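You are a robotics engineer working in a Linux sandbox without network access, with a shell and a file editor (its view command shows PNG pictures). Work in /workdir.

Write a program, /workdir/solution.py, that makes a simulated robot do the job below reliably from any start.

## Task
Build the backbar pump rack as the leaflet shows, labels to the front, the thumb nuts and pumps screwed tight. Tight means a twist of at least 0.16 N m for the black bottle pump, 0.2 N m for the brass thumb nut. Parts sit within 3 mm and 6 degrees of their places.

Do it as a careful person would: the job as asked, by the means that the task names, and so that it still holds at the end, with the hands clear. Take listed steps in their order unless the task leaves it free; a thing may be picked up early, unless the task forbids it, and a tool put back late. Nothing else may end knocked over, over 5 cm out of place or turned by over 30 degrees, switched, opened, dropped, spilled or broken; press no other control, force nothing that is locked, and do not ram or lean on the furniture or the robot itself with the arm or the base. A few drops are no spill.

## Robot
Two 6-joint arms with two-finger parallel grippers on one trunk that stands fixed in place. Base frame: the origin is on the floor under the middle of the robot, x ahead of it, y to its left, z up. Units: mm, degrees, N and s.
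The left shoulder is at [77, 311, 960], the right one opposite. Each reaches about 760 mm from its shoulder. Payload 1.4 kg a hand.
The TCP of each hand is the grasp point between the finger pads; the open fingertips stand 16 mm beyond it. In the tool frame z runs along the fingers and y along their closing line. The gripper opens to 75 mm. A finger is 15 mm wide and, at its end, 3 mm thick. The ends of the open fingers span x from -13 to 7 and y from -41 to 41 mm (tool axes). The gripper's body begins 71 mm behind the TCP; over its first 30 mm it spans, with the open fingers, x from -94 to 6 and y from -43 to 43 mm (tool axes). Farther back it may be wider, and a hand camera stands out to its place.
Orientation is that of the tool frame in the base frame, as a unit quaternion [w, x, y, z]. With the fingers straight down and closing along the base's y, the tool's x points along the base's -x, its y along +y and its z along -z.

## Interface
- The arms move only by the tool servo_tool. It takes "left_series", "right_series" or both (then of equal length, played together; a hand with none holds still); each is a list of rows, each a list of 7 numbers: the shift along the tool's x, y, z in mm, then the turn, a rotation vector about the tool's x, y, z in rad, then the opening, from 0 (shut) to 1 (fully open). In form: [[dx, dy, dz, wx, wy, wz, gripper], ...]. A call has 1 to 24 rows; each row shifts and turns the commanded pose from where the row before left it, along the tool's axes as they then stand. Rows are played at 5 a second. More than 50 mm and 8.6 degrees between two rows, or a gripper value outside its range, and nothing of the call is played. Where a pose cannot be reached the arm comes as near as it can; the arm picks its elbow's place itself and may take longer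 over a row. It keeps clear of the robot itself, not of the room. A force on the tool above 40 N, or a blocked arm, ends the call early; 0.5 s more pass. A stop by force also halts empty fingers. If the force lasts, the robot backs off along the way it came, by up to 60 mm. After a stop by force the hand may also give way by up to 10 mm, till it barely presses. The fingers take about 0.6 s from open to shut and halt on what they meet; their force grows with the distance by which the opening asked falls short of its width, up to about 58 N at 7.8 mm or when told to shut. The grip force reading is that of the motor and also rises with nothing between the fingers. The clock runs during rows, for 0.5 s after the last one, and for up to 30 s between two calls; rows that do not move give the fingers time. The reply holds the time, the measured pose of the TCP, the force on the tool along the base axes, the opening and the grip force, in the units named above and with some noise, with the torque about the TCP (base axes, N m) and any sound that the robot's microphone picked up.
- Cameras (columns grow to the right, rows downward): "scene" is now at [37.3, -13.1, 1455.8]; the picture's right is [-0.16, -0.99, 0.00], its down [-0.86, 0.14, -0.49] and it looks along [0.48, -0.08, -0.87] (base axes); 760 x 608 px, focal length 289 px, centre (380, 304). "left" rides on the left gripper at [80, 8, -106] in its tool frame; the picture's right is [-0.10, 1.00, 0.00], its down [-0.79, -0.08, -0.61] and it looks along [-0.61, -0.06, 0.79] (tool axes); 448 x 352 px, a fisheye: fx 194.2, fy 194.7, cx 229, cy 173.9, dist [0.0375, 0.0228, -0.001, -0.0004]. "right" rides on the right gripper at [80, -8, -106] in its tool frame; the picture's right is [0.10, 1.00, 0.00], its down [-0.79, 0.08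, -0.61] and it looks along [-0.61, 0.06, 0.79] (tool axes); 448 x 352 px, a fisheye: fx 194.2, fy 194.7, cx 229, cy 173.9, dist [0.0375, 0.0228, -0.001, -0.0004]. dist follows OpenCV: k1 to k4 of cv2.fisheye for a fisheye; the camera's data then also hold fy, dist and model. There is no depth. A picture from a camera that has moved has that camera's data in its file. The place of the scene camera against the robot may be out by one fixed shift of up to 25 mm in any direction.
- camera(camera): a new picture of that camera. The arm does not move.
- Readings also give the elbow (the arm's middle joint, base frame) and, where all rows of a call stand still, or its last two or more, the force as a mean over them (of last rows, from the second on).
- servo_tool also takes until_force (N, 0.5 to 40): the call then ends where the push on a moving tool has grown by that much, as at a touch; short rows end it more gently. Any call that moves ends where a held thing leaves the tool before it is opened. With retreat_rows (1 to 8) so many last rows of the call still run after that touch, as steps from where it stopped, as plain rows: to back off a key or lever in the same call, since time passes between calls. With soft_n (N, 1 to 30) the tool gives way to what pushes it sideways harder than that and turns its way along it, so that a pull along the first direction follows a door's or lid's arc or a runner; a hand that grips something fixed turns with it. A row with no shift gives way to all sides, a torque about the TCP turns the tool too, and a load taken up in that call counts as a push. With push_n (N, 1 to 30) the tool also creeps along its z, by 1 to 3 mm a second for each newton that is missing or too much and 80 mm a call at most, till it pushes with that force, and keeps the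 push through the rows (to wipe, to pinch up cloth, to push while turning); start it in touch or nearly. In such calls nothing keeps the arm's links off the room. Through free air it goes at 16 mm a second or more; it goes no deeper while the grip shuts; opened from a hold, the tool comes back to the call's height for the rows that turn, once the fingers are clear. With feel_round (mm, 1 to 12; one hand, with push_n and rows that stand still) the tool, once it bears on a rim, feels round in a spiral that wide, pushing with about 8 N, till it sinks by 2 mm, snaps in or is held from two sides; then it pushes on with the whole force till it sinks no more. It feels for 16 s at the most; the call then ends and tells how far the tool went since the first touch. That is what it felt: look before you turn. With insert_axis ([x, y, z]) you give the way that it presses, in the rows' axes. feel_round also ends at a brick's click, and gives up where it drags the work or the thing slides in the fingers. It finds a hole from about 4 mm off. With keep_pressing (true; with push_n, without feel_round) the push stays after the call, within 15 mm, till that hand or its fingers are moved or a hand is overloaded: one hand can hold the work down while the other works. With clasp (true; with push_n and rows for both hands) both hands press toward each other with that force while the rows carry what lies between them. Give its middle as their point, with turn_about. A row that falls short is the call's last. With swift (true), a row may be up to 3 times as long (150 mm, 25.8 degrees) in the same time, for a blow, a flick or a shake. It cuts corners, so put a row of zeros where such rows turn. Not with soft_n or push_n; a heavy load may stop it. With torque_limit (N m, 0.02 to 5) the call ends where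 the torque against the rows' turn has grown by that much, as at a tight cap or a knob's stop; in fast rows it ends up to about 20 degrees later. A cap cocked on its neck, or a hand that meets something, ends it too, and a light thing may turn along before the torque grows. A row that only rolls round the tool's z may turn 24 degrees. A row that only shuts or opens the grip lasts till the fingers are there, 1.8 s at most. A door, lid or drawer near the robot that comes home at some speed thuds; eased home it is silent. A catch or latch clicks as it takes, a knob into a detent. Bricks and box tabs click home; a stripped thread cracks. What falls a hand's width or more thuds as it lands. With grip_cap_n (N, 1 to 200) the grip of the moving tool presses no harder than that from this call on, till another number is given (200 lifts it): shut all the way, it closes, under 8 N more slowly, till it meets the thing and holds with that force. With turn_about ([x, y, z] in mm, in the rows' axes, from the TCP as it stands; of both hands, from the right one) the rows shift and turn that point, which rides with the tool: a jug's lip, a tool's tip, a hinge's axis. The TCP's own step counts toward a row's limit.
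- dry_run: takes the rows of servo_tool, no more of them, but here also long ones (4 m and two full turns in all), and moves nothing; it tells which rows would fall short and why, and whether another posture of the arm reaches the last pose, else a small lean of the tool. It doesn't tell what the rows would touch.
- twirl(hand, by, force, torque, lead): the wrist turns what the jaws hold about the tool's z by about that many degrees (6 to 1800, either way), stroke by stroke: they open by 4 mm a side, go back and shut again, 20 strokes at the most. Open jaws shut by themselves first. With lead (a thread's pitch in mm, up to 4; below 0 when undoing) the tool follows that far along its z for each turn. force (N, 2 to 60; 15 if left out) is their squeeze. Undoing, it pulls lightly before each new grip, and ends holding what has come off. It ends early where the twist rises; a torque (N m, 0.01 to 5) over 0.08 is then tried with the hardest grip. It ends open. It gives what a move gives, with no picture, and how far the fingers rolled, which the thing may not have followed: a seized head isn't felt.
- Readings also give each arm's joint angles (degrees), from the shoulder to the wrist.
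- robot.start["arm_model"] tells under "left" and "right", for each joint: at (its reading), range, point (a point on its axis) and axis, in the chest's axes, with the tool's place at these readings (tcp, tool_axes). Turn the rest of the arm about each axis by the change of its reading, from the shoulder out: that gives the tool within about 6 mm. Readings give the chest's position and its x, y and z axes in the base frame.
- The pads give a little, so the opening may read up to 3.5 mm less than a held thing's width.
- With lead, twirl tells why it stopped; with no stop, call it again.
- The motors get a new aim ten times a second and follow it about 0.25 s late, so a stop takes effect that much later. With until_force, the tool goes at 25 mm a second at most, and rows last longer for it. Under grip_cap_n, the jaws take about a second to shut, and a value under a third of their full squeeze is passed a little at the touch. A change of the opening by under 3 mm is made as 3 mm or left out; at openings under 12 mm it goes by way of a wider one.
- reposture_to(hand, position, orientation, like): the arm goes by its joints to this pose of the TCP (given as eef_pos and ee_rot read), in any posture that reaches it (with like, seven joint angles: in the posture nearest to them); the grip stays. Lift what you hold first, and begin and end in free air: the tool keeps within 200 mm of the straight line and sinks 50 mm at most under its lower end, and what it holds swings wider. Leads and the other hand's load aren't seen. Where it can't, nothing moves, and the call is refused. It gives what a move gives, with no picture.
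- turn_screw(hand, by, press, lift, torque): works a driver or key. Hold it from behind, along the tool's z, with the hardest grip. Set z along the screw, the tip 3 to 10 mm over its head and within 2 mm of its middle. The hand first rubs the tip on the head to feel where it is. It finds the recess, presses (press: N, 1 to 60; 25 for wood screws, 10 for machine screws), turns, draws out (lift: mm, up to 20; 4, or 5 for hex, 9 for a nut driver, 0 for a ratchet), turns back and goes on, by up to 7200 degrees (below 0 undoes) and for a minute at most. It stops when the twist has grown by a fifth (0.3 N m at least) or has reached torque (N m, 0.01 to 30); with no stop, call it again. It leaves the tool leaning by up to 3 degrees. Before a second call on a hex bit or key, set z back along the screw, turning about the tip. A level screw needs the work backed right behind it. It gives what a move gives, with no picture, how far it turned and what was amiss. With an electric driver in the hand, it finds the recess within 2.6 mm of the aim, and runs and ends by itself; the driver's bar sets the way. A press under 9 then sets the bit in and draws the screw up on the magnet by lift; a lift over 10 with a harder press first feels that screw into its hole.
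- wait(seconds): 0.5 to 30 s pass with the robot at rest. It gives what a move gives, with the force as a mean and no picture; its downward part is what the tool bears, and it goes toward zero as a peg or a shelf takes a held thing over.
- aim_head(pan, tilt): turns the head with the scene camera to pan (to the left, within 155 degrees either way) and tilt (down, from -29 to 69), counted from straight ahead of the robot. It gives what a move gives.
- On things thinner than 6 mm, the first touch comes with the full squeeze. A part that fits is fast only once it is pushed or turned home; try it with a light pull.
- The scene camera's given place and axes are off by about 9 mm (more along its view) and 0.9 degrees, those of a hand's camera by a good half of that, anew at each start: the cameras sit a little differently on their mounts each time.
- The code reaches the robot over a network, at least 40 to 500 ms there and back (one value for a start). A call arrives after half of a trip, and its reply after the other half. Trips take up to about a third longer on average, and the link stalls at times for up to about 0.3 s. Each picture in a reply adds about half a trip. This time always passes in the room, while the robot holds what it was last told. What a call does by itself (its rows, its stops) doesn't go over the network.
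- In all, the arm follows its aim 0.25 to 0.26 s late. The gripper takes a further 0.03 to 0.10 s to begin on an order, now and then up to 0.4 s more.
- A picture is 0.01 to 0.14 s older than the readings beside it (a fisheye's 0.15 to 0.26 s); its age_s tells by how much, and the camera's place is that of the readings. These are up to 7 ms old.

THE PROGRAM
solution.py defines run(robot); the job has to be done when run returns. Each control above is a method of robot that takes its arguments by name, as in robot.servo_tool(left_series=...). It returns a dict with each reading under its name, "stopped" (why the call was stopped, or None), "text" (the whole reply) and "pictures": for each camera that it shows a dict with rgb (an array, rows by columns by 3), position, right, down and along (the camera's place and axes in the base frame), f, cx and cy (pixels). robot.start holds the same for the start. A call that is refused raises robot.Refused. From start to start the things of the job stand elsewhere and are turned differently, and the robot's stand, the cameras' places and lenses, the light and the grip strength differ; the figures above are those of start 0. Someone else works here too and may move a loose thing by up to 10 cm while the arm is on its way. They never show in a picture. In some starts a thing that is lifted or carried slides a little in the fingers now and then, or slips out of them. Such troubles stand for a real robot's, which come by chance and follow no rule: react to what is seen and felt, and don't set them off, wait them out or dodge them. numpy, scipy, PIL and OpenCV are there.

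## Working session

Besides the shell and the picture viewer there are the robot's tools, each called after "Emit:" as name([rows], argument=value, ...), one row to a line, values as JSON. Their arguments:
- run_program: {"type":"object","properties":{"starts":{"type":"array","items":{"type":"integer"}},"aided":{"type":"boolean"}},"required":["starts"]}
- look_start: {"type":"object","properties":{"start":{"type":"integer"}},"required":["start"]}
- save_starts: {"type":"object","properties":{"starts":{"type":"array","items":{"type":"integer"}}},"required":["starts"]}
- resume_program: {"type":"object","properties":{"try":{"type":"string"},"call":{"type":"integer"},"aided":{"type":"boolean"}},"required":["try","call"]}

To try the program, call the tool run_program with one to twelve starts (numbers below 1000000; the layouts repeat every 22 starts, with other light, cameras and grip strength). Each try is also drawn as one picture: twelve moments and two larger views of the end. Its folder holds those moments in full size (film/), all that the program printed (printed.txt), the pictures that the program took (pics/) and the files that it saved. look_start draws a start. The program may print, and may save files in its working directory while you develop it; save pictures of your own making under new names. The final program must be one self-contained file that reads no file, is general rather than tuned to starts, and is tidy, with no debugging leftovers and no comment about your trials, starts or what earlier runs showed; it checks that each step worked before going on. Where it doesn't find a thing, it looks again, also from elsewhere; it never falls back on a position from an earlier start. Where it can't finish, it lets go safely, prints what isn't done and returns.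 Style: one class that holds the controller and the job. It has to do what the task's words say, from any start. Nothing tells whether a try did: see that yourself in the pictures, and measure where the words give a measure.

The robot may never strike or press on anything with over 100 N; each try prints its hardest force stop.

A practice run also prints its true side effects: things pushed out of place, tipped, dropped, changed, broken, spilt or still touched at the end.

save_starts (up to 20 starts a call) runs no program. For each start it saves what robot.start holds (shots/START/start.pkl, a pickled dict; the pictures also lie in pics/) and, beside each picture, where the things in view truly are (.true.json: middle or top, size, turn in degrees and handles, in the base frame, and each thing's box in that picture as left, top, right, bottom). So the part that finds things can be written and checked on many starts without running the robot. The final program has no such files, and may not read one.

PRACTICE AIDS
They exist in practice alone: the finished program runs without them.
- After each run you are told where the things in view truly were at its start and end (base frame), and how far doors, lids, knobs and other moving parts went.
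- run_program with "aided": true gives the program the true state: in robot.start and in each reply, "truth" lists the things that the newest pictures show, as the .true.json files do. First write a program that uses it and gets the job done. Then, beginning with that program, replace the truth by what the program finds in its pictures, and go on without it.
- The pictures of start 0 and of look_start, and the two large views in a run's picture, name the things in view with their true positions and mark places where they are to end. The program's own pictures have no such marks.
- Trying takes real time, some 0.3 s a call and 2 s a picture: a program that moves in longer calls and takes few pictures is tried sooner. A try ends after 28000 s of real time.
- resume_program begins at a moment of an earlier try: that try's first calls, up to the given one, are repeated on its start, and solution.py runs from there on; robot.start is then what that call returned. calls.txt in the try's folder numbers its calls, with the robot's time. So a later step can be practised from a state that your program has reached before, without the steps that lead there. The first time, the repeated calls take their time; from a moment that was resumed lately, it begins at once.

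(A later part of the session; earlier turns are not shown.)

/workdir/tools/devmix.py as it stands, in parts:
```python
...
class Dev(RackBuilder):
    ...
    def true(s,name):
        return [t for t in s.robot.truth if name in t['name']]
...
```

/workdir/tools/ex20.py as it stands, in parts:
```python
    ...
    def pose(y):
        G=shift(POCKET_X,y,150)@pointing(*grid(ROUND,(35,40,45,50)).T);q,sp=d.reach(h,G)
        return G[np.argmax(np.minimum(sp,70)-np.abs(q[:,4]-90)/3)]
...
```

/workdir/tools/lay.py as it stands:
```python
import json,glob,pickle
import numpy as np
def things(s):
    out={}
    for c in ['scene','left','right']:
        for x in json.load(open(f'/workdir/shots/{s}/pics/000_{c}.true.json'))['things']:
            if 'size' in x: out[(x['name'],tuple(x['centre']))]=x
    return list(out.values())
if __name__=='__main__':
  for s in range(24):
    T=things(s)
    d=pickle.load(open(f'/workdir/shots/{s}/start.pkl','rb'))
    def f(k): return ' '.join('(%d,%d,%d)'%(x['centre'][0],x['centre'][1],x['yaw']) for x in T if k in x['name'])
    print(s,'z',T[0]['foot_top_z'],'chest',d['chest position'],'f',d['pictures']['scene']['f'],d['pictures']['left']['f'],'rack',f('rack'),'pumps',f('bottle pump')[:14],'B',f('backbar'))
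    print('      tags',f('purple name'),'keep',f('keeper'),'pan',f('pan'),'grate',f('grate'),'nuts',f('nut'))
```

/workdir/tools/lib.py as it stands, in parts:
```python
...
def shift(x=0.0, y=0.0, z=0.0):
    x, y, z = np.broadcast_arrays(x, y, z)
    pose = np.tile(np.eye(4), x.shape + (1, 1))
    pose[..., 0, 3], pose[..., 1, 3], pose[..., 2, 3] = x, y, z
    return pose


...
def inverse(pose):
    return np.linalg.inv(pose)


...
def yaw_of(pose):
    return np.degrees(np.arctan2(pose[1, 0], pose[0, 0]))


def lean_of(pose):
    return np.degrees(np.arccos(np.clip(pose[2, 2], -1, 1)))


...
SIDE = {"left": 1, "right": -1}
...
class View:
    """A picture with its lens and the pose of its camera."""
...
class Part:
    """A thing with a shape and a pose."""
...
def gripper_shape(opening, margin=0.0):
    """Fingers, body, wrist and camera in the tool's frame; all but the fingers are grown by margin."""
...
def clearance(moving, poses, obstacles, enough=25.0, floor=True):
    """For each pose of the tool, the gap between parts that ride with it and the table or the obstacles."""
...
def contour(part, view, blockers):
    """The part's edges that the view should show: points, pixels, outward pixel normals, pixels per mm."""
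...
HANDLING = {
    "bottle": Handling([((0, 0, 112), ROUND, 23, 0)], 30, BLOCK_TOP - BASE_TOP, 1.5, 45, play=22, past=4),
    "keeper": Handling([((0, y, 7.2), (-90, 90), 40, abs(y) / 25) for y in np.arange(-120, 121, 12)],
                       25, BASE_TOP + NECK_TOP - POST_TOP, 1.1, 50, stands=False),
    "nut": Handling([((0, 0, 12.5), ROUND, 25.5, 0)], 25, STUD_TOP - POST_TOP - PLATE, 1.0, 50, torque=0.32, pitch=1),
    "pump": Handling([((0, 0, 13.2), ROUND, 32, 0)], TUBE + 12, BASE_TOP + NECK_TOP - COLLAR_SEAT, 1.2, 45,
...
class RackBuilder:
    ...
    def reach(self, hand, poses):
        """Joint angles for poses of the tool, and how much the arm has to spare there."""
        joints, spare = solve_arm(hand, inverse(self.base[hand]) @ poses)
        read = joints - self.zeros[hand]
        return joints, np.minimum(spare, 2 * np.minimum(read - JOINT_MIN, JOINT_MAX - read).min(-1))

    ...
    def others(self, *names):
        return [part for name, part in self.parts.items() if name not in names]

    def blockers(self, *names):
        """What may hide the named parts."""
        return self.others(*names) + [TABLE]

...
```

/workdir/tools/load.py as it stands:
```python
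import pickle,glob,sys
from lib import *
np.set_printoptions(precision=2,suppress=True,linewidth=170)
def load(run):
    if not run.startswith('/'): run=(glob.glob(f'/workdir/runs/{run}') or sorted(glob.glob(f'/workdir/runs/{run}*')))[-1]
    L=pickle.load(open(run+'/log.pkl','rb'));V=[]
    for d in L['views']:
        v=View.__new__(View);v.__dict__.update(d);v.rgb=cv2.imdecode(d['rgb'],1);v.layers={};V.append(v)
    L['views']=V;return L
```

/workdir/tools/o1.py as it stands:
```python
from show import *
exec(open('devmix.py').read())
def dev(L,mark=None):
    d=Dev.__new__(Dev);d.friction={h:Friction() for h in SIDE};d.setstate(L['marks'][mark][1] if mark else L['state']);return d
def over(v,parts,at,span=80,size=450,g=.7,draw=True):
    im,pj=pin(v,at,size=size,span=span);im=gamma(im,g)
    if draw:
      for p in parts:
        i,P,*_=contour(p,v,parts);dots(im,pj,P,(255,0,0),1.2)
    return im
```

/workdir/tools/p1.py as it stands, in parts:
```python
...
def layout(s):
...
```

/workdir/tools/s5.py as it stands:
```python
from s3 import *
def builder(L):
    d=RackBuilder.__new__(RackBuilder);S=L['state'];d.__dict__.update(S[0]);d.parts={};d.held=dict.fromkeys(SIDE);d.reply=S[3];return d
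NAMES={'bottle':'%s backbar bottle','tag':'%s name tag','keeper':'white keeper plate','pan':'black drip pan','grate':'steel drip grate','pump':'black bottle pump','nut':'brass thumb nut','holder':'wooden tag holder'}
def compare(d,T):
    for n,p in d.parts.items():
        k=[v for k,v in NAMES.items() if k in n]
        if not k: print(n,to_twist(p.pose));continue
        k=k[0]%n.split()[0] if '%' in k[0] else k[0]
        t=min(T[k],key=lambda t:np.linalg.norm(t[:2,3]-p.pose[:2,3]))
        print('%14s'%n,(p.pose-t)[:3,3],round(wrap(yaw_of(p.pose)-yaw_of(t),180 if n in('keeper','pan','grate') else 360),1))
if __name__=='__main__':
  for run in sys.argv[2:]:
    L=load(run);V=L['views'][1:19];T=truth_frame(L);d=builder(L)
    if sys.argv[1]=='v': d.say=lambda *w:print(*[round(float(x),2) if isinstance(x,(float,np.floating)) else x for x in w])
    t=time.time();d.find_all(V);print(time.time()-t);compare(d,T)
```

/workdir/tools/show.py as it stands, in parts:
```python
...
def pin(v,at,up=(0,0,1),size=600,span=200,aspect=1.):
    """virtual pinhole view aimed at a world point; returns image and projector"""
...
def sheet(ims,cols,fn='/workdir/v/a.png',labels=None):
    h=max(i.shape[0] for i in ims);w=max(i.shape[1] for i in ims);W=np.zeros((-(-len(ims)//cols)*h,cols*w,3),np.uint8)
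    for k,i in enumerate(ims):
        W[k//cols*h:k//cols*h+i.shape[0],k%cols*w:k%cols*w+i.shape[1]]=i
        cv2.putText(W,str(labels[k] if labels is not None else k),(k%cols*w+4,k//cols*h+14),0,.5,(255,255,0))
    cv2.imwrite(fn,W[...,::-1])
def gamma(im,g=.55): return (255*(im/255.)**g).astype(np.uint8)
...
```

```bash
cd /workdir/runs; awk '/STEP 3/,/STEP [45]/' 032_start1/log.txt | grep -v "settle\|in hand" | cut -c1-170 | sed -n '10,70p'; cd ../tools; cat > k5.py <<'E'
from o1 import *
run,mark=sys.argv[1:3];calls=list(map(int,sys.argv[3:]))
L=load(run);d=dev(L,mark)
ims=[]
for v in [v for v in L['views'] if v.call in calls]:
    im=cv2.resize(gamma(v.rgb,.8),None,fx=2,fy=2,interpolation=cv2.INTER_CUBIC)
    P=[d.parts[n] for n in d.built]
    h=v.hand
    if d.held[h]: P.append(Part('load',d.held[h].shape,v.pose@inverse(v.mount)@d.held[h].pose))
    for p in P:
        for q in contour(p,v,P+d.blockers(*d.built))[2]: cv2.circle(im,tuple(((q*2+.5)*16).round().astype(int).tolist()),20,(0,0,255) if p.name=='load' else (255,0,0),-1,cv2.LINE_AA,4)
    ims.append(im[::-1,::-1].copy())
sheet(ims,2)
E
rm -f ../v/a.png; python3 k5.py 032_start1 "keeper hovers" 93 96
```

```text
84 173 match keeper 1 [0.85] 112.6 [ 0.21 -0.39  0.73 -0.06  0.   -0.09] [0.11 0.27 0.17]
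84 173 match keeper 3 [0.83] 410.69 [-0.19  0.14 -0.27  0.01  0.    0.05] [0.18 0.2  0.19]
87 179 neared 0.83
88 181 closed 38.9 47.5
93 190 match rack 1 [0.48 0.  ] 26.38 [-0.21  0.1   0.1   0.01  0.   -0.02] [0.46 0.96 0.54]
   ERR keeper [2.1 1.6 0.7] tilt 1 0.3 az 90 rack [474.0, -35.0, 801.0] -90.0
96 194 match rack 1 [0.88 0.  ] 96.43 [ 0.93 -0.13  0.01  0.03  0.01  0.04] [0.38 0.5  0.5 ]
   ERR keeper [ 2.4  1.4 -0.6] tilt 1 0.6 az 89 rack [474.0, -35.0, 801.0] -90.0
MARK keeper hovers call 98
99 200 touched 0 [-0.4  0. ] 0.44 [-0.02 -0.67 -0.46] [ 0.19  0.79  0.27 -0.66 -0.31  0.23] 
102 203 match rack 1 [0.92 0.  ] 85.72 [ 0.15 -1.11 -0.2  -0.01 -0.01 -0.11] [0.39 0.51 0.49]
   ERR keeper [2.7 0.8 0.2] tilt 1 0.9 az 90 rack [474.0, -35.0, 801.0] -90.0
106 211 touched 1 [-0.4  0. ] 0.48 [-0.01 -0.52 -1.43] [ 0.04  0.59  0.08 -0.36 -0.44 -0.02] 
107 213 lowered 10.97 [-1.81 -1.95 22.43 -0.32  1.02  0.15] [-0.24 -0.29  0.88 -1.26 -0.93 -0.29]
110 216 match rack 1 [0.84 0.  ] 95.59 [-0.6   0.52  0.34  0.02  0.01  0.04] [0.38 0.51 0.49]
   ERR keeper [2.  0.7 0.3] tilt 2 1.9 az 91 rack [474.0, -35.0, 801.0] -90.0
113 222 touched 2 [-1.83  0.  ] 0.4 [-1.94 -0.03  0.01] [ 0.11  0.7  -0.22 -0.21 -0.3   0.2 ] 
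116 225 match rack 1 [0.96 0.  ] 87.51 [-0.06 -0.58 -0.08 -0.   -0.   -0.09] [0.39 0.51 0.49]
   ERR keeper [ 2.7 -0.3  1. ] tilt 1 0.9 az 90 rack [474.0, -35.0, 801.0] -90.0
120 233 touched 3 [1.03 0.  ] 0.21 [ 1.32 -0.24  1.71] [ 0.12  0.88 -0.59  0.21 -0.32  0.01] 
122 234 match rack 1 [0.87 0.  ] 95.32 [ 0.28  0.35  0.13  0.01  0.01 -0.06] [0.38 0.51 0.49]
   ERR keeper [2.7 0.7 0.4] tilt 1 1.2 az 91 rack [474.0, -35.0, 801.0] -90.0
126 242 touched 4 [-0.4  1.1] 0.33 [-0.21  0.17  2.37] [ 0.08  0.7  -0.04 -0.48 -0.44  0.16] 
128 243 match rack 1 [0.85 0.  ] 93.39 [-0.25  0.47  0.28  0.02  0.01 -0.05] [0.39 0.5  0.5 ]
   ERR keeper [2.5 1.3 0. ] tilt 2 2.6 az 92 rack [474.0, -35.0, 801.0] -90.0
134 256 touched 5 [-0.4 -1.1] 0.65 [-1.67  0.65 -4.17] [-0.07  0.62 -0.32 -0.5  -0.22  0.03] 
135 258 lowered 8.23 [-1.46 -2.54 13.38 -0.3   0.81  0.25] [-0.36 -0.89  0.63 -0.67 -0.72  0.08]
136 259 lowered 4.38 [-1.82 -2.73 13.14 -0.42  0.74  0.05] [-0.15  1.36  0.34 -0.96 -0.49  0.36]
139 263 match rack 1 [0.96 0.  ] 89.91 [ 0.36 -1.14 -0.36 -0.01 -0.01  0.1 ] [0.39 0.5  0.49]
   ERR keeper [ 2.3 -0.5  0.4] tilt 1 1.5 az 90 rack [474.0, -35.0, 801.0] -90.0
143 270 touched 6 [-0.4  0. ] 0.63 [-0.21 -0.03  2.24] [ 0.13  1.03 -0.62  0.15 -0.23 -0.02] 
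145 272 match rack 1 [0.93 0.  ] 86.42 [-0.07  0.9   0.28  0.01  0.01 -0.08] [0.39 0.51 0.5 ]
   ERR keeper [ 2.4  1.  -0.3] tilt 2 2.0 az 91 rack [474.0, -35.0, 801.0] -90.0
152 286 touched 7 [-1.83  0.  ] 0.38 [-1.36 -0.83  1.04] [ 0.07  1.22 -0.9   0.32 -0.43 -0.11] 
155 289 match rack 1 [0.94 0.  ] 84.87 [ 0.3  -0.32  0.08  0.02  0.01 -0.03] [0.39 0.52 0.5 ]
   ERR keeper [ 2.5 -0.5 -0.4] tilt 1 1.7 az 91 rack [474.0, -35.0, 801.0] -90.0
164 307 touched 8 [1.03 0.  ] 0.31 [ 0.88 -0.21 -0.65] [ 0.07  0.86 -0.3   0.15 -0.35  0.01] 
165 308 lowered 11.75 [ 0.14 -1.98 16.26  0.16  0.51  0.28] [-0.35  0.79  0.42 -0.81 -1.2  -0.3 ]
166 310 lowered 7.26 [ 2.31 -0.79  9.13 -0.06 -0.12  0.07] [-0.12  0.91 -0.46 -0.49 -0.78  0.28]
167 312 lowered 0.13 [ 1.5  -1.09  4.86 -0.14  0.1   0.07] [-0.18  0.72  0.51 -1.02 -0.2   0.3 ]
168 313 lowered -3 [ 1.46 -0.85 -0.54 -0.12 -0.06 -0.06] [-0.1   0.68  0.08 -0.62  0.22  0.01]
172 317 match rack 1 [0.78 0.55] 149.62 [-0.27 -0.52 -0.4   0.02 -0.08 -0.03] [0.25 0.45 0.34]
172 317 match keeper 1 [0.88] 106.21 [ 0.61 -0.56 -0.09 -0.02  0.2  -0.26] [0.12 0.4  0.26]
DONE keeper [ -0.61   0.56  -0.09  -0.31  -0.03 179.74] <518 -35 850 y90 t0> <474 -35 801 y-90 t0>
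=== STEP 5 ['nut 1', 'nut 2']
```

View /workdir/v/a.png

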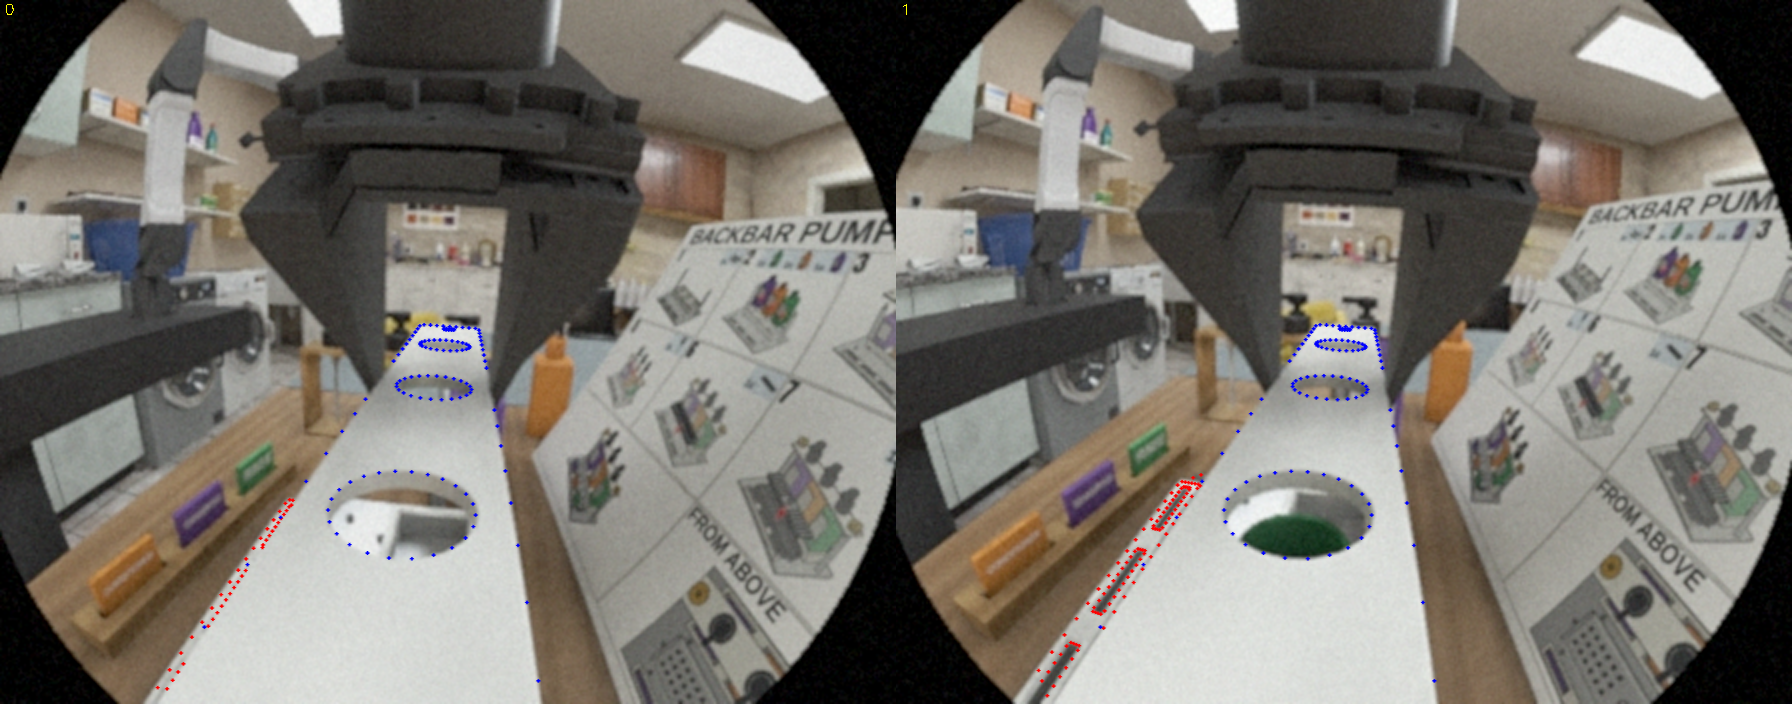

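```bash
cd /workdir/runs; tail -12 032_start0/log.txt | cut -c1-300; echo; awk '/STEP 11/,0' 032_start7/log.txt | grep -v "settle" | cut -c1-170 | tail -62; cat 032_start7/printed.txt | tail -20 | cut -c1-600; ls 032_start7
```

```text
    self.reply = self.robot.reposture_to(hand=hand, position=pose[:3, 3].tolist(), orientation=quaternion.tolist())
                 ~~~~~~~~~~~~~~~~~~~~~~~^^^^^^^^^^^^^^^^^^^^^^^^^^^^^^^^^^^^^^^^^^^^^^^^^^^^^^^^^^^^^^^^^^^^^^^^^^^
  File "solution.py", line 1786, in f
    r=getattr(s.r,name)(**kw); s.n+=1
           ~~~~~~~~~~~~^^
Refused: it found no way there; nothing moved

cpu 49.93 robot 1429.4 calls 831 rss 232 wall 2657.05

137 254 match orange tag 1 [0.43] 18.72 [-6.17 -2.61 -0.22  0.   -0.01 -0.23] [0.48 0.73 0.74]
137 254 match orange tag 1 [0.42] 18.68 [-0.15 -0.19 -0.03 -0.   -0.   -0.01] [0.42 0.65 0.49]
139 256 match orange tag 1 [0.57] 25.24 [ 0.08 -0.57 -0.03  0.    0.    0.26] [0.35 0.51 0.49]
139 256 match orange tag 2 [0.47] 41.72 [-0.03  0.01 -0.02  0.    0.   -0.12] [0.38 0.49 0.48]
141 260 match orange tag 1 [0.55] 24.0 [ 5.12  1.21  0.07 -0.    0.01 -0.07] [0.32 0.58 0.49]
141 260 match orange tag 3 [0.47] 61.44 [-0.69  1.61  0.29 -0.    0.    0.02] [0.29 0.4  0.44]
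144 266 match orange tag 1 [0.52] 19.81 [ 0.85  0.32  0.18 -0.    0.    0.17] [0.97 0.28 0.35]
144 266 match orange tag 3 [0.5] 63.25 [-0.8  -0.17  0.23  0.    0.    0.01] [0.31 0.29 0.31]
146 270 neared 1.17
147 271 closed 49.6 22.8
149 272 in hand orange tag 0.62 22.44 [-0.05 -0.26  1.42  0.04  1.28  0.12] [0.39 0.34 0.23 0.48 1.26 0.58] 49.6
151 275 in hand orange tag 0.37 13.37 [-0.03 -0.12  1.72 -0.02  0.07  0.05] [0.39 0.37 0.28 0.53 1.54 0.59] 49.6
151 275 in hand orange tag 0.45 16.71 [-0.74 -0.51  1.46 -0.6  -0.1   0.58] [1.68 0.41 0.61 1.02 2.71 1.82] 49.6
151 275 match rack 1 [0.81 0.77 0.94 0.33] 351.73 [ 0.9  -1.99 -1.28 -0.   -0.07  0.03] [0.25 0.14 0.15]
   ERR orange tag [1.2 0.5 0.4] tilt 1 1.5 az 2 rack [574.0, 65.0, 801.0] -90.0
155 280 in hand orange tag 0.5 18.34 [-0.   -0.13 -0.13  0.01 -0.89  0.04] [0.39 0.29 0.27 0.5  1.53 0.59] 49.6
155 280 match rack 1 [0.76 0.85 0.95 0.42] 303.15 [-0.6   1.07  0.08  0.03  0.    0.1 ] [0.26 0.14 0.14]
   ERR orange tag [ 1.7  0.5 -0.2] tilt 1 1.1 az 1 rack [574.0, 65.0, 801.0] -90.0
MARK orange tag hovers call 160
161 292 touched 0 [-0.4  0. ] 0.54 [-0.49 -0.23 -2.42] [-0.06  1.35 -0.37  0.29  0.07  0.06] 
162 293 lowered 0.48 [ 0.11  0.01  1.31 -0.22  0.09 -0.  ] [ 0.19 -0.81  0.52 -1.03  0.53 -0.31]
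163 295 lowered -3 [-0.42 -0.15 -0.23 -0.46 -0.33 -0.06] [-0.1   1.44 -0.08 -0.76 -0.54 -0.18]
167 298 match rack 1 [0.74 0.63 0.91 0.52] 310.12 [ 0.95 -0.33  0.65 -0.03  0.06  0.02] [0.34 0.15 0.15]
167 298 match orange tag 1 [0.57] 20.66 [-0.04  0.   -1.39 -0.04 -0.01  0.01] [0.66 0.37 0.38]
DONE orange tag [-0.04  0.   -1.39 -0.04 -0.01  0.01] <509 65 766 y-90 t0> <574 65 801 y-90 t0>
=== STEP 13 ['green tag']
MARK step 13 call 167
167 298 plan green tag right [ 7.18 10.   44.15 44.15] 76.99 35.0 5.0
169 302 match green tag 1 [0.76] 33.4 [-1.92  0.58 -0.03 -0.   -0.   -0.31] [0.33 0.97 0.73]
169 302 match green tag 1 [0.76] 33.38 [-0.01  0.04 -0.01 -0.    0.   -0.  ] [0.29 0.77 0.48]
171 305 match green tag 1 [0.81] 35.83 [-0.97  0.33 -0.54 -0.   -0.    0.15] [1.44 0.46 0.28]
171 305 match green tag 2 [0.77] 68.03 [ 0.98  0.28 -0.21 -0.    0.01  0.08] [0.42 0.4  0.3 ]
173 310 match green tag 1 [0.71] 31.12 [ 0.06 -1.11 -0.13  0.    0.    0.19] [0.54 0.89 0.45]
173 310 match green tag 3 [0.78] 99.56 [-0.11  0.83 -0.08 -0.    0.01 -0.11] [0.31 0.35 0.26]
176 314 match green tag 1 [0.68] 25.95 [-1.33 -0.29  0.04  0.   -0.    0.31] [0.22 1.12 0.46]
176 314 match green tag 3 [0.77] 90.97 [ 0.41  0.26 -0.18  0.01  0.   -0.3 ] [0.28 0.36 0.25]
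178 318 neared 0.88
179 320 closed 4.4 25.8
181 321 in hand green tag 0.8 23.89 [ 0.01 -0.42  1.07 -0.14  0.06 -0.37] [0.39 0.24 0.66 0.47 1.38 0.51] 4.4
183 324 in hand green tag 0.67 20.0 [-0.   -0.37  1.1  -0.05  0.2  -0.3 ] [0.39 0.25 0.71 0.5  1.44 0.52] 4.4
183 324 match rack 1 [0.7  0.51 0.78 0.   0.  ] 399.73 [-2.29 -0.41 -1.84  0.12  0.12 -0.13] [0.13 0.15 0.13]
   ERR green tag [-0.5 -0.1 -0.3] tilt 1 0.5 az 91 rack [574.0, 65.0, 801.0] -90.0
186 327 in hand green tag 0.66 19.71 [-0.01 -0.27  1.03  0.06 -0.08 -0.28] [0.39 0.25 0.63 0.51 1.35 0.52] 4.2
186 327 match rack 1 [0.7  0.55 0.73 0.   0.  ] 334.97 [0.68 0.42 0.75 0.01 0.02 0.03] [0.15 0.17 0.13]
   ERR green tag [ 0.9 -0.  -0.2] tilt 1 1.2 az 91 rack [574.0, 65.0, 801.0] -90.0
MARK green tag hovers call 186
187 329 touched 0 [-0.4  0. ] 0.32 [-0.94  0.77 -0.3 ] [ 0.08  1.71 -0.45  0.51 -0.02  0.06] 
189 330 in hand green tag 0.53 16.36 [-0.01 -0.35  0.98 -0.04 -0.06 -0.36] [0.39 0.26 0.62 0.56 1.33 0.52] 4.2
189 330 match rack 1 [0.64 0.66 0.77 0.   0.  ] 319.57 [ 0.3   0.4   2.39  0.04 -0.01 -0.07] [0.16 0.18 0.13]
   ERR green tag [0.8 0.8 2.1] tilt 2 1.4 az 92 rack [574.0, 65.0, 801.0] -90.0
196 343 touched 1 [-0.4  0. ] 0.4 [-0.61  1.23 -2.54] [ 0.11  1.58 -0.23  0.62 -0.03  0.13] 
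197 344 lowered 0.36 [-0.16  0.19  7.81  0.22 -0.64  0.12] [-0.    2.29 -0.98  0.87 -0.7   0.49]
198 346 lowered -1.19 [-0.89  0.95  7.04  0.24  0.01  0.12] [-0.01  1.99 -0.17 -0.26 -0.39  0.42]
206 358 in hand green tag 0.67 20.16 [-0.02 -0.3   1.1   0.03  0.12 -0.29] [0.39 0.24 0.62 0.49 1.33 0.52] 4.2
206 358 match rack 1 [0.73 0.67 0.76 0.   0.  ] 358.31 [-1.05  0.56 -1.79  0.07 -0.    0.22] [0.15 0.17 0.13]
   ERR green tag [ 0.3 -0.   0.5] tilt 2 2.6 az 92 rack [574.0, 65.0, 801.0] -90.0
215 375 touched 2 [-1.7  0. ] 0.81 [-1.18  0.45 -1.08] [0.04 1.56 0.24 0.15 0.24 0.28] 
216 376 lowered 1.82 [ 0.82 -0.65  0.6   0.01 -0.34 -0.06] [ 0.09  1.08 -0.68  1.47 -0.57  0.17]
220 380 match rack 1 [0.69 0.57 0.79 0.74 0.14] 357.36 [ 1.1  -1.16 -0.37  0.05  0.09 -0.17] [0.15 0.2  0.14]
220 380 match green tag 1 [0.58] 21.89 [-1.3  -0.03  0.48 -0.09 -0.72 -0.16] [0.37 0.68 0.62]
DONE green tag [-1.3  -0.03  0.48 -0.09 -0.72 -0.16] <508 -8 766 y-90 t6> None
cpu 26.31 robot 387.7 calls 223 rss 166 wall 606.04
calls.txt
film
film.png
log.pkl
log.txt
pics
printed.txt
solution.py
```

```bash
cd /workdir/runs; awk '/STEP 4/,0' 032_start3/log.txt | grep -v "settle" | cut -c1-170 | head -48
```

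```text
=== STEP 4 ['nut 1', 'nut 2']
MARK step 4 call 221
221 473 plan nut 1 right [ 7.7   8.89 71.89 71.89] 0.0 25.0 25.5
224 495 match nut 1 1 [0.82] 45.1 [-0.81  0.28 -0.03  0.    0.    0.  ] [0.74 0.44 0.73]
224 495 match nut 1 1 [0.82] 45.12 [-0.03  0.01  0.    0.    0.   -0.  ] [0.57 0.4  0.48]
226 499 match nut 1 1 [0.75] 40.42 [ 1.29  0.31  0.12 -0.    0.   -0.  ] [0.29 0.41 0.48]
226 499 match nut 1 2 [0.78] 85.25 [-0.33 -0.1  -0.1  -0.    0.   -0.  ] [0.38 0.4  0.44]
228 504 match nut 1 1 [0.83] 43.74 [ 1.17  0.01  0.13 -0.   -0.    0.  ] [0.32 0.39 0.48]
228 504 match nut 1 3 [0.77] 126.94 [-0.69  0.02 -0.1  -0.   -0.   -0.  ] [0.28 0.27 0.34]
231 510 match nut 1 1 [0.76] 41.81 [ 1.34  0.19  0.21 -0.   -0.    0.  ] [0.69 0.22 0.45]
231 510 match nut 1 3 [0.79] 130.25 [-1.01 -0.09  0.34 -0.   -0.    0.  ] [0.29 0.23 0.3 ]
233 516 neared 0.94
234 517 closed 24.1 46.9
236 519 in hand nut 1 0.68 26.61 [ 0.03 -0.14  1.28  0.05 -0.26  0.  ] [0.39 0.28 0.34 0.59 1.34 0.6 ] 24.1
238 526 in hand nut 1 0.62 23.6 [ 0.04 -0.17  1.05  0.01  1.32  0.  ] [0.39 0.28 0.34 0.59 1.51 0.6 ] 24.1
240 530 lowered 13.34 [ 3.17  2.01 16.42  0.16 -0.51 -0.07] [-0.06  1.25 -1.3   0.76  0.4   0.33]
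241 532 lowered 7.43 [ 4.33  3.11 15.62  0.36 -0.68 -0.05] [-0.11  1.54  0.36 -1.21 -0.46  0.12]
244 537 plan nut 1 left [ 8.83 10.   72.72 72.72] -46.02 45.0 25.5
248 549 match nut 1 1 [0.18] 9.5 [-4.98  1.28 -0.28 -0.   -0.   -0.01] [0.92 0.86 0.73]
248 549 TROUBLE the nut 1 is not where it was
MARK trouble nut 1 0 call 248
288 636 match rack 18 [0.82 0.7  0.82] 9541.97 [ 0.53 -0.67 -1.07 -0.13  0.13  0.23] [0.14 0.13 0.14]
288 636 match pump 1 18 [0.65] 1177.1 [-0.14  0.09  0.34  0.04  0.04 -0.07] [0.21 0.21 0.2 ]
288 636 match pump 2 18 [0.67] 1325.16 [-0.13  0.13  0.14  0.03  0.01 -0.07] [0.24 0.21 0.2 ]
288 636 match pump 3 18 [0.59] 921.49 [-0.21  0.1   0.23  0.06  0.05 -0.11] [0.21 0.24 0.22]
288 636 match orange bottle 18 [0.62] 739.62 [ 0.15  0.24  0.23 -0.03 -0.06  0.16] [0.36 0.34 0.27]
288 636 match green bottle 18 [0.72] 1039.64 [0.11 0.14 0.07 0.05 0.06 0.37] [0.31 0.45 0.23]
288 636 match pan 18 [0.9] 355.18 [ 0.52  0.33 -0.13  0.   -0.01 -0.19] [0.34 0.47 0.39]
288 636 match grate 18 [0.8] 859.64 [ 0.42  0.18 -0.02  0.06 -0.   -0.02] [0.25 0.31 0.31]
288 636 match purple tag 18 [0.61] 337.8 [ 0.22  0.39  0.08  0.02  0.01 -0.25] [0.23 0.34 0.38]
288 636 match orange tag 18 [0.49] 247.5 [ 0.22 -1.82 -0.89  0.   -0.02  0.49] [0.28 0.45 0.49]
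288 636 match green tag 18 [0.64] 333.53 [ 0.09  0.38  0.15  0.02  0.02 -0.03] [0.24 0.33 0.4 ]
288 636 match nut 2 18 [0.59] 202.76 [ 0.17  0.13 -0.37  0.    0.01  0.  ] [0.42 0.47 0.55]
288 636 match nut 1 18 [0.2] 181.77 [ 0.   -0.48 -0.98  0.01  0.   -0.  ] [0.44 0.33 0.42]
288 636 found nut 1 0.03 [-116.33  441.77   23.95   -0.      0.    157.55]
288 636 plan nut 1 left [ 9.23 10.   80.42 84.62] -7.45 40.0 25.5
290 642 match nut 1 1 [0.] 0.0 [0. 0. 0. 0. 0. 0.] [3.   3.   0.75]
290 642 TROUBLE the nut 1 is not where it was
MARK trouble nut 1 1 call 290
330 727 match rack 18 [0.82 0.69 0.83] 9534.0 [ 0.02 -0.53  0.06 -0.12  0.03 -0.07] [0.14 0.13 0.14]
330 727 match pump 1 18 [0.63] 1117.57 [ 0.28 -0.25 -0.51  0.02  0.04  0.12] [0.22 0.22 0.2 ]
330 727 match pump 2 18 [0.66] 1317.54 [ 0.35 -0.14 -0.38  0.04 -0.   -0.27] [0.24 0.22 0.2 ]
330 727 match pump 3 18 [0.58] 918.85 [ 0.18 -0.35 -0.3   0.04  0.02  0.23] [0.21 0.24 0.22]
330 727 match orange bottle 18 [0.62] 739.1 [-0.42  0.04 -0.31 -0.02  0.07  0.07] [0.36 0.34 0.27]
330 727 match green bottle 18 [0.71] 1016.24 [-0.41 -0.36 -0.14  0.05 -0.05  0.02] [0.31 0.45 0.23]
330 727 match pan 18 [0.88] 347.17 [-0.37 -0.11  0.17 -0.02 -0.    0.22] [0.35 0.48 0.39]
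330 727 match grate 18 [0.77] 844.26 [-0.24  0.09  0.32 -0.04 -0.   -0.02] [0.25 0.31 0.31]
330 727 match purple tag 18 [0.59] 327.42 [-0.14 -0.54 -0.08 -0.01  0.01  0.1 ] [0.23 0.34 0.37]
```

```bash
cd /workdir/runs; grep -h " found " 0{27,28,29,31,32}*/log.txt | awk '{k=$4; v=$5; if ($5=="bottle"||$5=="tag") {k=$4$5; v=$6} else if ($4=="pump"||$4=="nut") v=$6; a[k]=a[k]" "v} END {for (k in a) print k, a[k]}' | cut -c1-330; cat 032_start0/log.txt | grep -n "call.*stopped" | head -5 | cut -c1-400; cd ../tools; cat > k6.py <<'E'
from p1 import *
d,F=layout(13);d.mount={h:shift(80,0,-106) for h in SIDE};d.built=['rack'];d.tried=[];d.vacated=[]
for n,p in d.parts.items(): print(n,p.pose[:3,3],round(yaw_of(p.pose)))
how=HANDLING['bottle'];part=d.parts['orange bottle'];d.parts['purple bottle'].pose=shift(42,72,7)
take=part.pose@how.grips
for h in SIDE:
    j,sp=d.reach(h,take);print(h,sp.max())
    ok=np.flatnonzero(sp>2)
    g=Part('g',gripper_shape(45,2),np.eye(4))
    c=clearance([g],take[ok],d.others('orange bottle'))
    for i,cc in zip(ok,c):
        if cc>0: print(round(np.degrees(np.arctan2(take[i,1,2],take[i,0,2]))),round(180-lean_of(take[i])),round(sp[i]),round(cc),end=' | ')
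E
python3 k6.py
```

```text
no  way
pan  0.58 0.55 0.58 0.5 0.53 0.52 0.57 0.57 0.46 0.43 0.58 0.57 0.51 0.46 0.53
greenbottle  0.23 0.22 0.24 0.24 0.24 0.23 0.23 0.23 0.24 0.23 0.22 0.23 0.23 0.13 0.23
orangebottle  0.09 0.19 0.13 0.2 0.11 0.09 0.09 0.1 0.11 0.11 0.09 0.11 0.19 0.11 0.09
purplebottle  0.19 0.23 0.2 0.16 0.2 0.19 0.2 0.19 0.17 0.24 0.19 0.2 0.17 0.17 0.2
nut  0.31 0.29 0.42 0.23 0.39 0.33 0.58 0.46 0.46 0.38 0.46 0.43 0.31 0.29 0.39 0.32 0.39 0.34 0.53 0.35 0.31 0.3 0.39 0.32 0.58 0.48 0.03 0.03 0.03 0.04 0.39 0.33 0.46 0.43
greentag  0.22 0.35 0.11 0.29 0.26 0.24 0.21 0.11 0.16 0.19 0.22 0.11 0.29 0.17 0.25
pump  0.33 0.32 0.25 0.32 0.32 0.35 0.36 0.31 0.25 0.37 0.36 0.3 0.34 0.29 0.26 0.32 0.29 0.24 0.35 0.32 0.27 0.35 0.31 0.25 0.31 0.26 0.23 0.31 0.3 0.29 0.35 0.3 0.26 0.36 0.36 0.25 0.36 0.33 0.3 0.31 0.26 0.23 0.35 0.29 0.24
leaflet  0.4 0.45 0.47 0.48 0.42 0.45 0.4 0.47 0.46 0.44 0.41 0.48 0.49 0.46 0.44
purpletag  0.24 0.34 0.21 0.29 0.24 0.19 0.25 0.22 0.23 0.28 0.26 0.22 0.27 0.23 0.2
orangetag  0.11 0.32 0.25 0.24 0.11 0.16 0.09 0.24 0.16 0.17 0.11 0.24 0.2 0.15 0.15
grate  0.35 0.33 0.53 0.62 0.45 0.4 0.34 0.53 0.47 0.38 0.35 0.53 0.64 0.47 0.4
keeper  0.5 0.54 0.61 0.62 0.49 0.46 0.49 0.62 0.5 0.49 0.49 0.61 0.61 0.5 0.47
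932:   [call 831 stopped: None ['right hand out of reach, approached as far as the arm can: row 2 (row 2: joint 4 at its end (1 is at the shoulder); short by 11.0 mm and 3.0 degrees)'] ]
rack [0. 0. 0.] 0
leaflet [135.   0.   0.] 0
stand [-12.5 283.5   0. ] 0
purple bottle [ 55.9 185.5   0. ] -86
purple tag [-147.1   33.5    5. ] 9
orange bottle [227.9 234.5   0. ] 0
orange tag [-136.1  -37.5    5. ] 9
green bottle [-169.1  252.5    0. ] 104
green tag [-159.1  104.5    5. ] 9
keeper [ -14.1 -199.5   14. ] 92
pan [  23.9 -325.5    0. ] -80
grate [  33.9 -403.5    0. ] -90
pump 1 [-90.5 283.5 103. ] 0
pump 2 [-15.5 283.5 103. ] 0
pump 3 [ 59.5 283.5 103. ] 0
nut 1 [-180.1 -247.5    0. ] 92
nut 2 [-126.1 -288.5    0. ] 2
holder [-147.1   33.5    0. ] 9
rest [ -14.1 -199.5    0. ] 92
left 78.4569091364686
right -109.8199505197897
```

```bash
cd /workdir/tools; cat >> k6.py <<'E'
print()
h='left';j,sp=d.reach(h,take);ok=np.flatnonzero(sp>2)
for op in (45,35,30):
  g=Part('g',gripper_shape(op,2),np.eye(4));c=clearance([g],take[ok],d.others('orange bottle'));print(op)
  for k in np.argsort(-c)[:6]:
    i=ok[k];print('  ',round(np.degrees(np.arctan2(take[i,1,2],take[i,0,2]))),round(180-lean_of(take[i])),round(sp[i]),round(c[k],1),{p.name:round(clearance([g],take[[i]],[p])[0]) for p in d.others('orange bottle') if clearance([g],take[[i]],[p])[0]<8})
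L=load('011_start0');
import pickle
for r in ('006_start13',):
    L=load(r);print(len(L['views']))
    V=[v for v in L['views'] if v.hand=='left']
    at=np.array([753,249,830.]) 
    V=sorted(V,key=lambda v:np.linalg.norm(v.pose[:3,3]-at))[:6]
    sheet([pin(v,at if v.pose[2,3]>600 else at-740*Z,size=420,span=420)[0] for v in V],3)
E
rm -f ../v/a.png; python3 k6.py | tail -23
```

```text
right -109.8199505197897

45
   -52 85 10 -0.5 {'leaflet': 0}
   -53 80 6 -0.7 {'leaflet': -1}
   -45 85 28 -1.9 {'leaflet': -2}
   -45 80 24 -2.1 {'leaflet': -2}
   -45 75 17 -2.2 {'leaflet': -2}
   -45 70 7 -2.3 {'leaflet': -2}
35
   -52 85 10 2.6 {'leaflet': 3}
   -53 80 6 2.3 {'leaflet': 2}
   -45 85 28 1.6 {'leaflet': 2}
   -45 80 24 1.5 {'leaflet': 1}
   -45 75 17 1.3 {'leaflet': 1}
   -45 70 7 1.2 {'leaflet': 1}
30
   -52 85 10 4.1 {'leaflet': 4}
   -53 80 6 3.9 {'leaflet': 4}
   -45 85 28 3.4 {'leaflet': 3}
   -45 80 24 3.2 {'leaflet': 3}
   -45 75 17 3.1 {'leaflet': 3}
   -45 70 7 3.0 {'leaflet': 3}Traceback (most recent call last):
  File "/workdir/tools/k6.py", line 22, in <module>
    L=load(r);print(len(L['views']))
  File "/workdir/tools/load.py", line 7, in load
    for d in L['views']:
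             ~^^^^^^^^^
TypeError: list indices must be integers or slices, not str
```

View /workdir/v/a.png

```text
The path /workdir/v/a.png does not exist. Please provide a valid path.
```

Emit:
look_start(start=13)

```text
time_s: 0.0
left_eef_pos: [310.6, 122.2, 1004.3]
left_ee_rot: [0.0, -0.001, 1.0, -0.006]
left_ft_force: [-0.6, 0.4, -0.8]
left_wrist_torque: [-0.03, 0.03, 0.02]
left_opening: 75.0
left_finger_force: 0.0
left_joint angles: [30.8, 15.8, 0.0, 81.0, 82.8, 89.4, 30.9]
left_elbow: [138.9, 253.2, 1214.1]
right_eef_pos: [261.2, -82.1, 1003.7]
right_ee_rot: [0.003, -0.003, 1.0, 0.003]
right_ft_force: [0.0, -0.3, -0.3]
right_wrist_torque: [0.02, 0.0, -0.02]
right_opening: 75.0
right_finger_force: 0.1
right_joint angles: [41.7, 12.0, 0.0, 85.8, 81.6, 90.0, 41.4]
right_elbow: [115.9, -250.0, 1218.0]
chest position: [-0.2, -0.1, 960.0]
chest axes: [[1.0, 0.0, 0.0], [0.0, 1.0, 0.0], [0.0, 0.0, 1.0]]
head pan, tilt: [-3.6, 59.3]
pictures: runs/033_start13/pics/000_scene.png, runs/033_start13/pics/000_right.png, runs/033_start13/pics/000_left.png
```

```bash
cd /workdir/tools; cat > k7.py <<'E'
from show import *
import json
ims=[]
for s in (13,0,2,10):
    d=pickle.load(open(f'/workdir/shots/{s}/start.pkl','rb'));v=View(d['pictures']['scene'])
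    ims.append(pin(v,[680,250-(100 if s==10 else 0),800],size=450,span=520)[0])
sheet(ims,4)
T=json.load(open('/workdir/shots/13/pics/000_scene.true.json'))['things']
for t in T: print(t['name'],t.get('centre'),t.get('size'),t.get('yaw'))
E
rm -f ../v/a.png; python3 k7.py
```

```text
purple backbar bottle [581.0, 200.0, 801.0] [48.0, 48.0, 123.0] -176.0
purple name tag [378.0, 48.0, 763.0] [50.0, 5.0, 36.0] -81.0
orange backbar bottle [753.0, 249.0, 801.0] [48.0, 48.0, 123.0] -90.0
orange name tag [389.0, -23.0, 763.0] [50.0, 5.0, 36.0] -81.0
green backbar bottle [356.0, 267.0, 801.0] [48.0, 48.0, 123.0] 14.0
green name tag [366.0, 119.0, 763.0] [50.0, 5.0, 36.0] -81.0
white keeper plate [511.0, -185.0, 756.0] [270.0, 40.0, 5.0] 2.0
black drip pan [549.0, -311.0, 748.0] [200.0, 49.0, 16.0] -170.0
steel drip grate [559.0, -389.0, 752.0] [188.0, 40.0, 25.0] -180.0
black bottle pump [429.0, 298.0, 816.0] [32.0, 44.0, 139.0] -90.0
black bottle pump [504.0, 298.0, 816.0] [32.0, 44.0, 139.0] -90.0
black bottle pump [579.0, 298.0, 816.0] [32.0, 44.0, 139.0] -90.0
brass thumb nut [345.0, -233.0, 746.0] [26.0, 25.0, 13.0] 2.0
brass thumb nut [399.0, -274.0, 746.0] [26.0, 25.0, 13.0] -88.0
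wooden tag holder [378.0, 48.0, 748.0] [224.0, 32.0, 16.0] -81.0
steel pump rack [524.0, 15.0, 801.0] [270.0, 150.0, 122.0] -90.0
```

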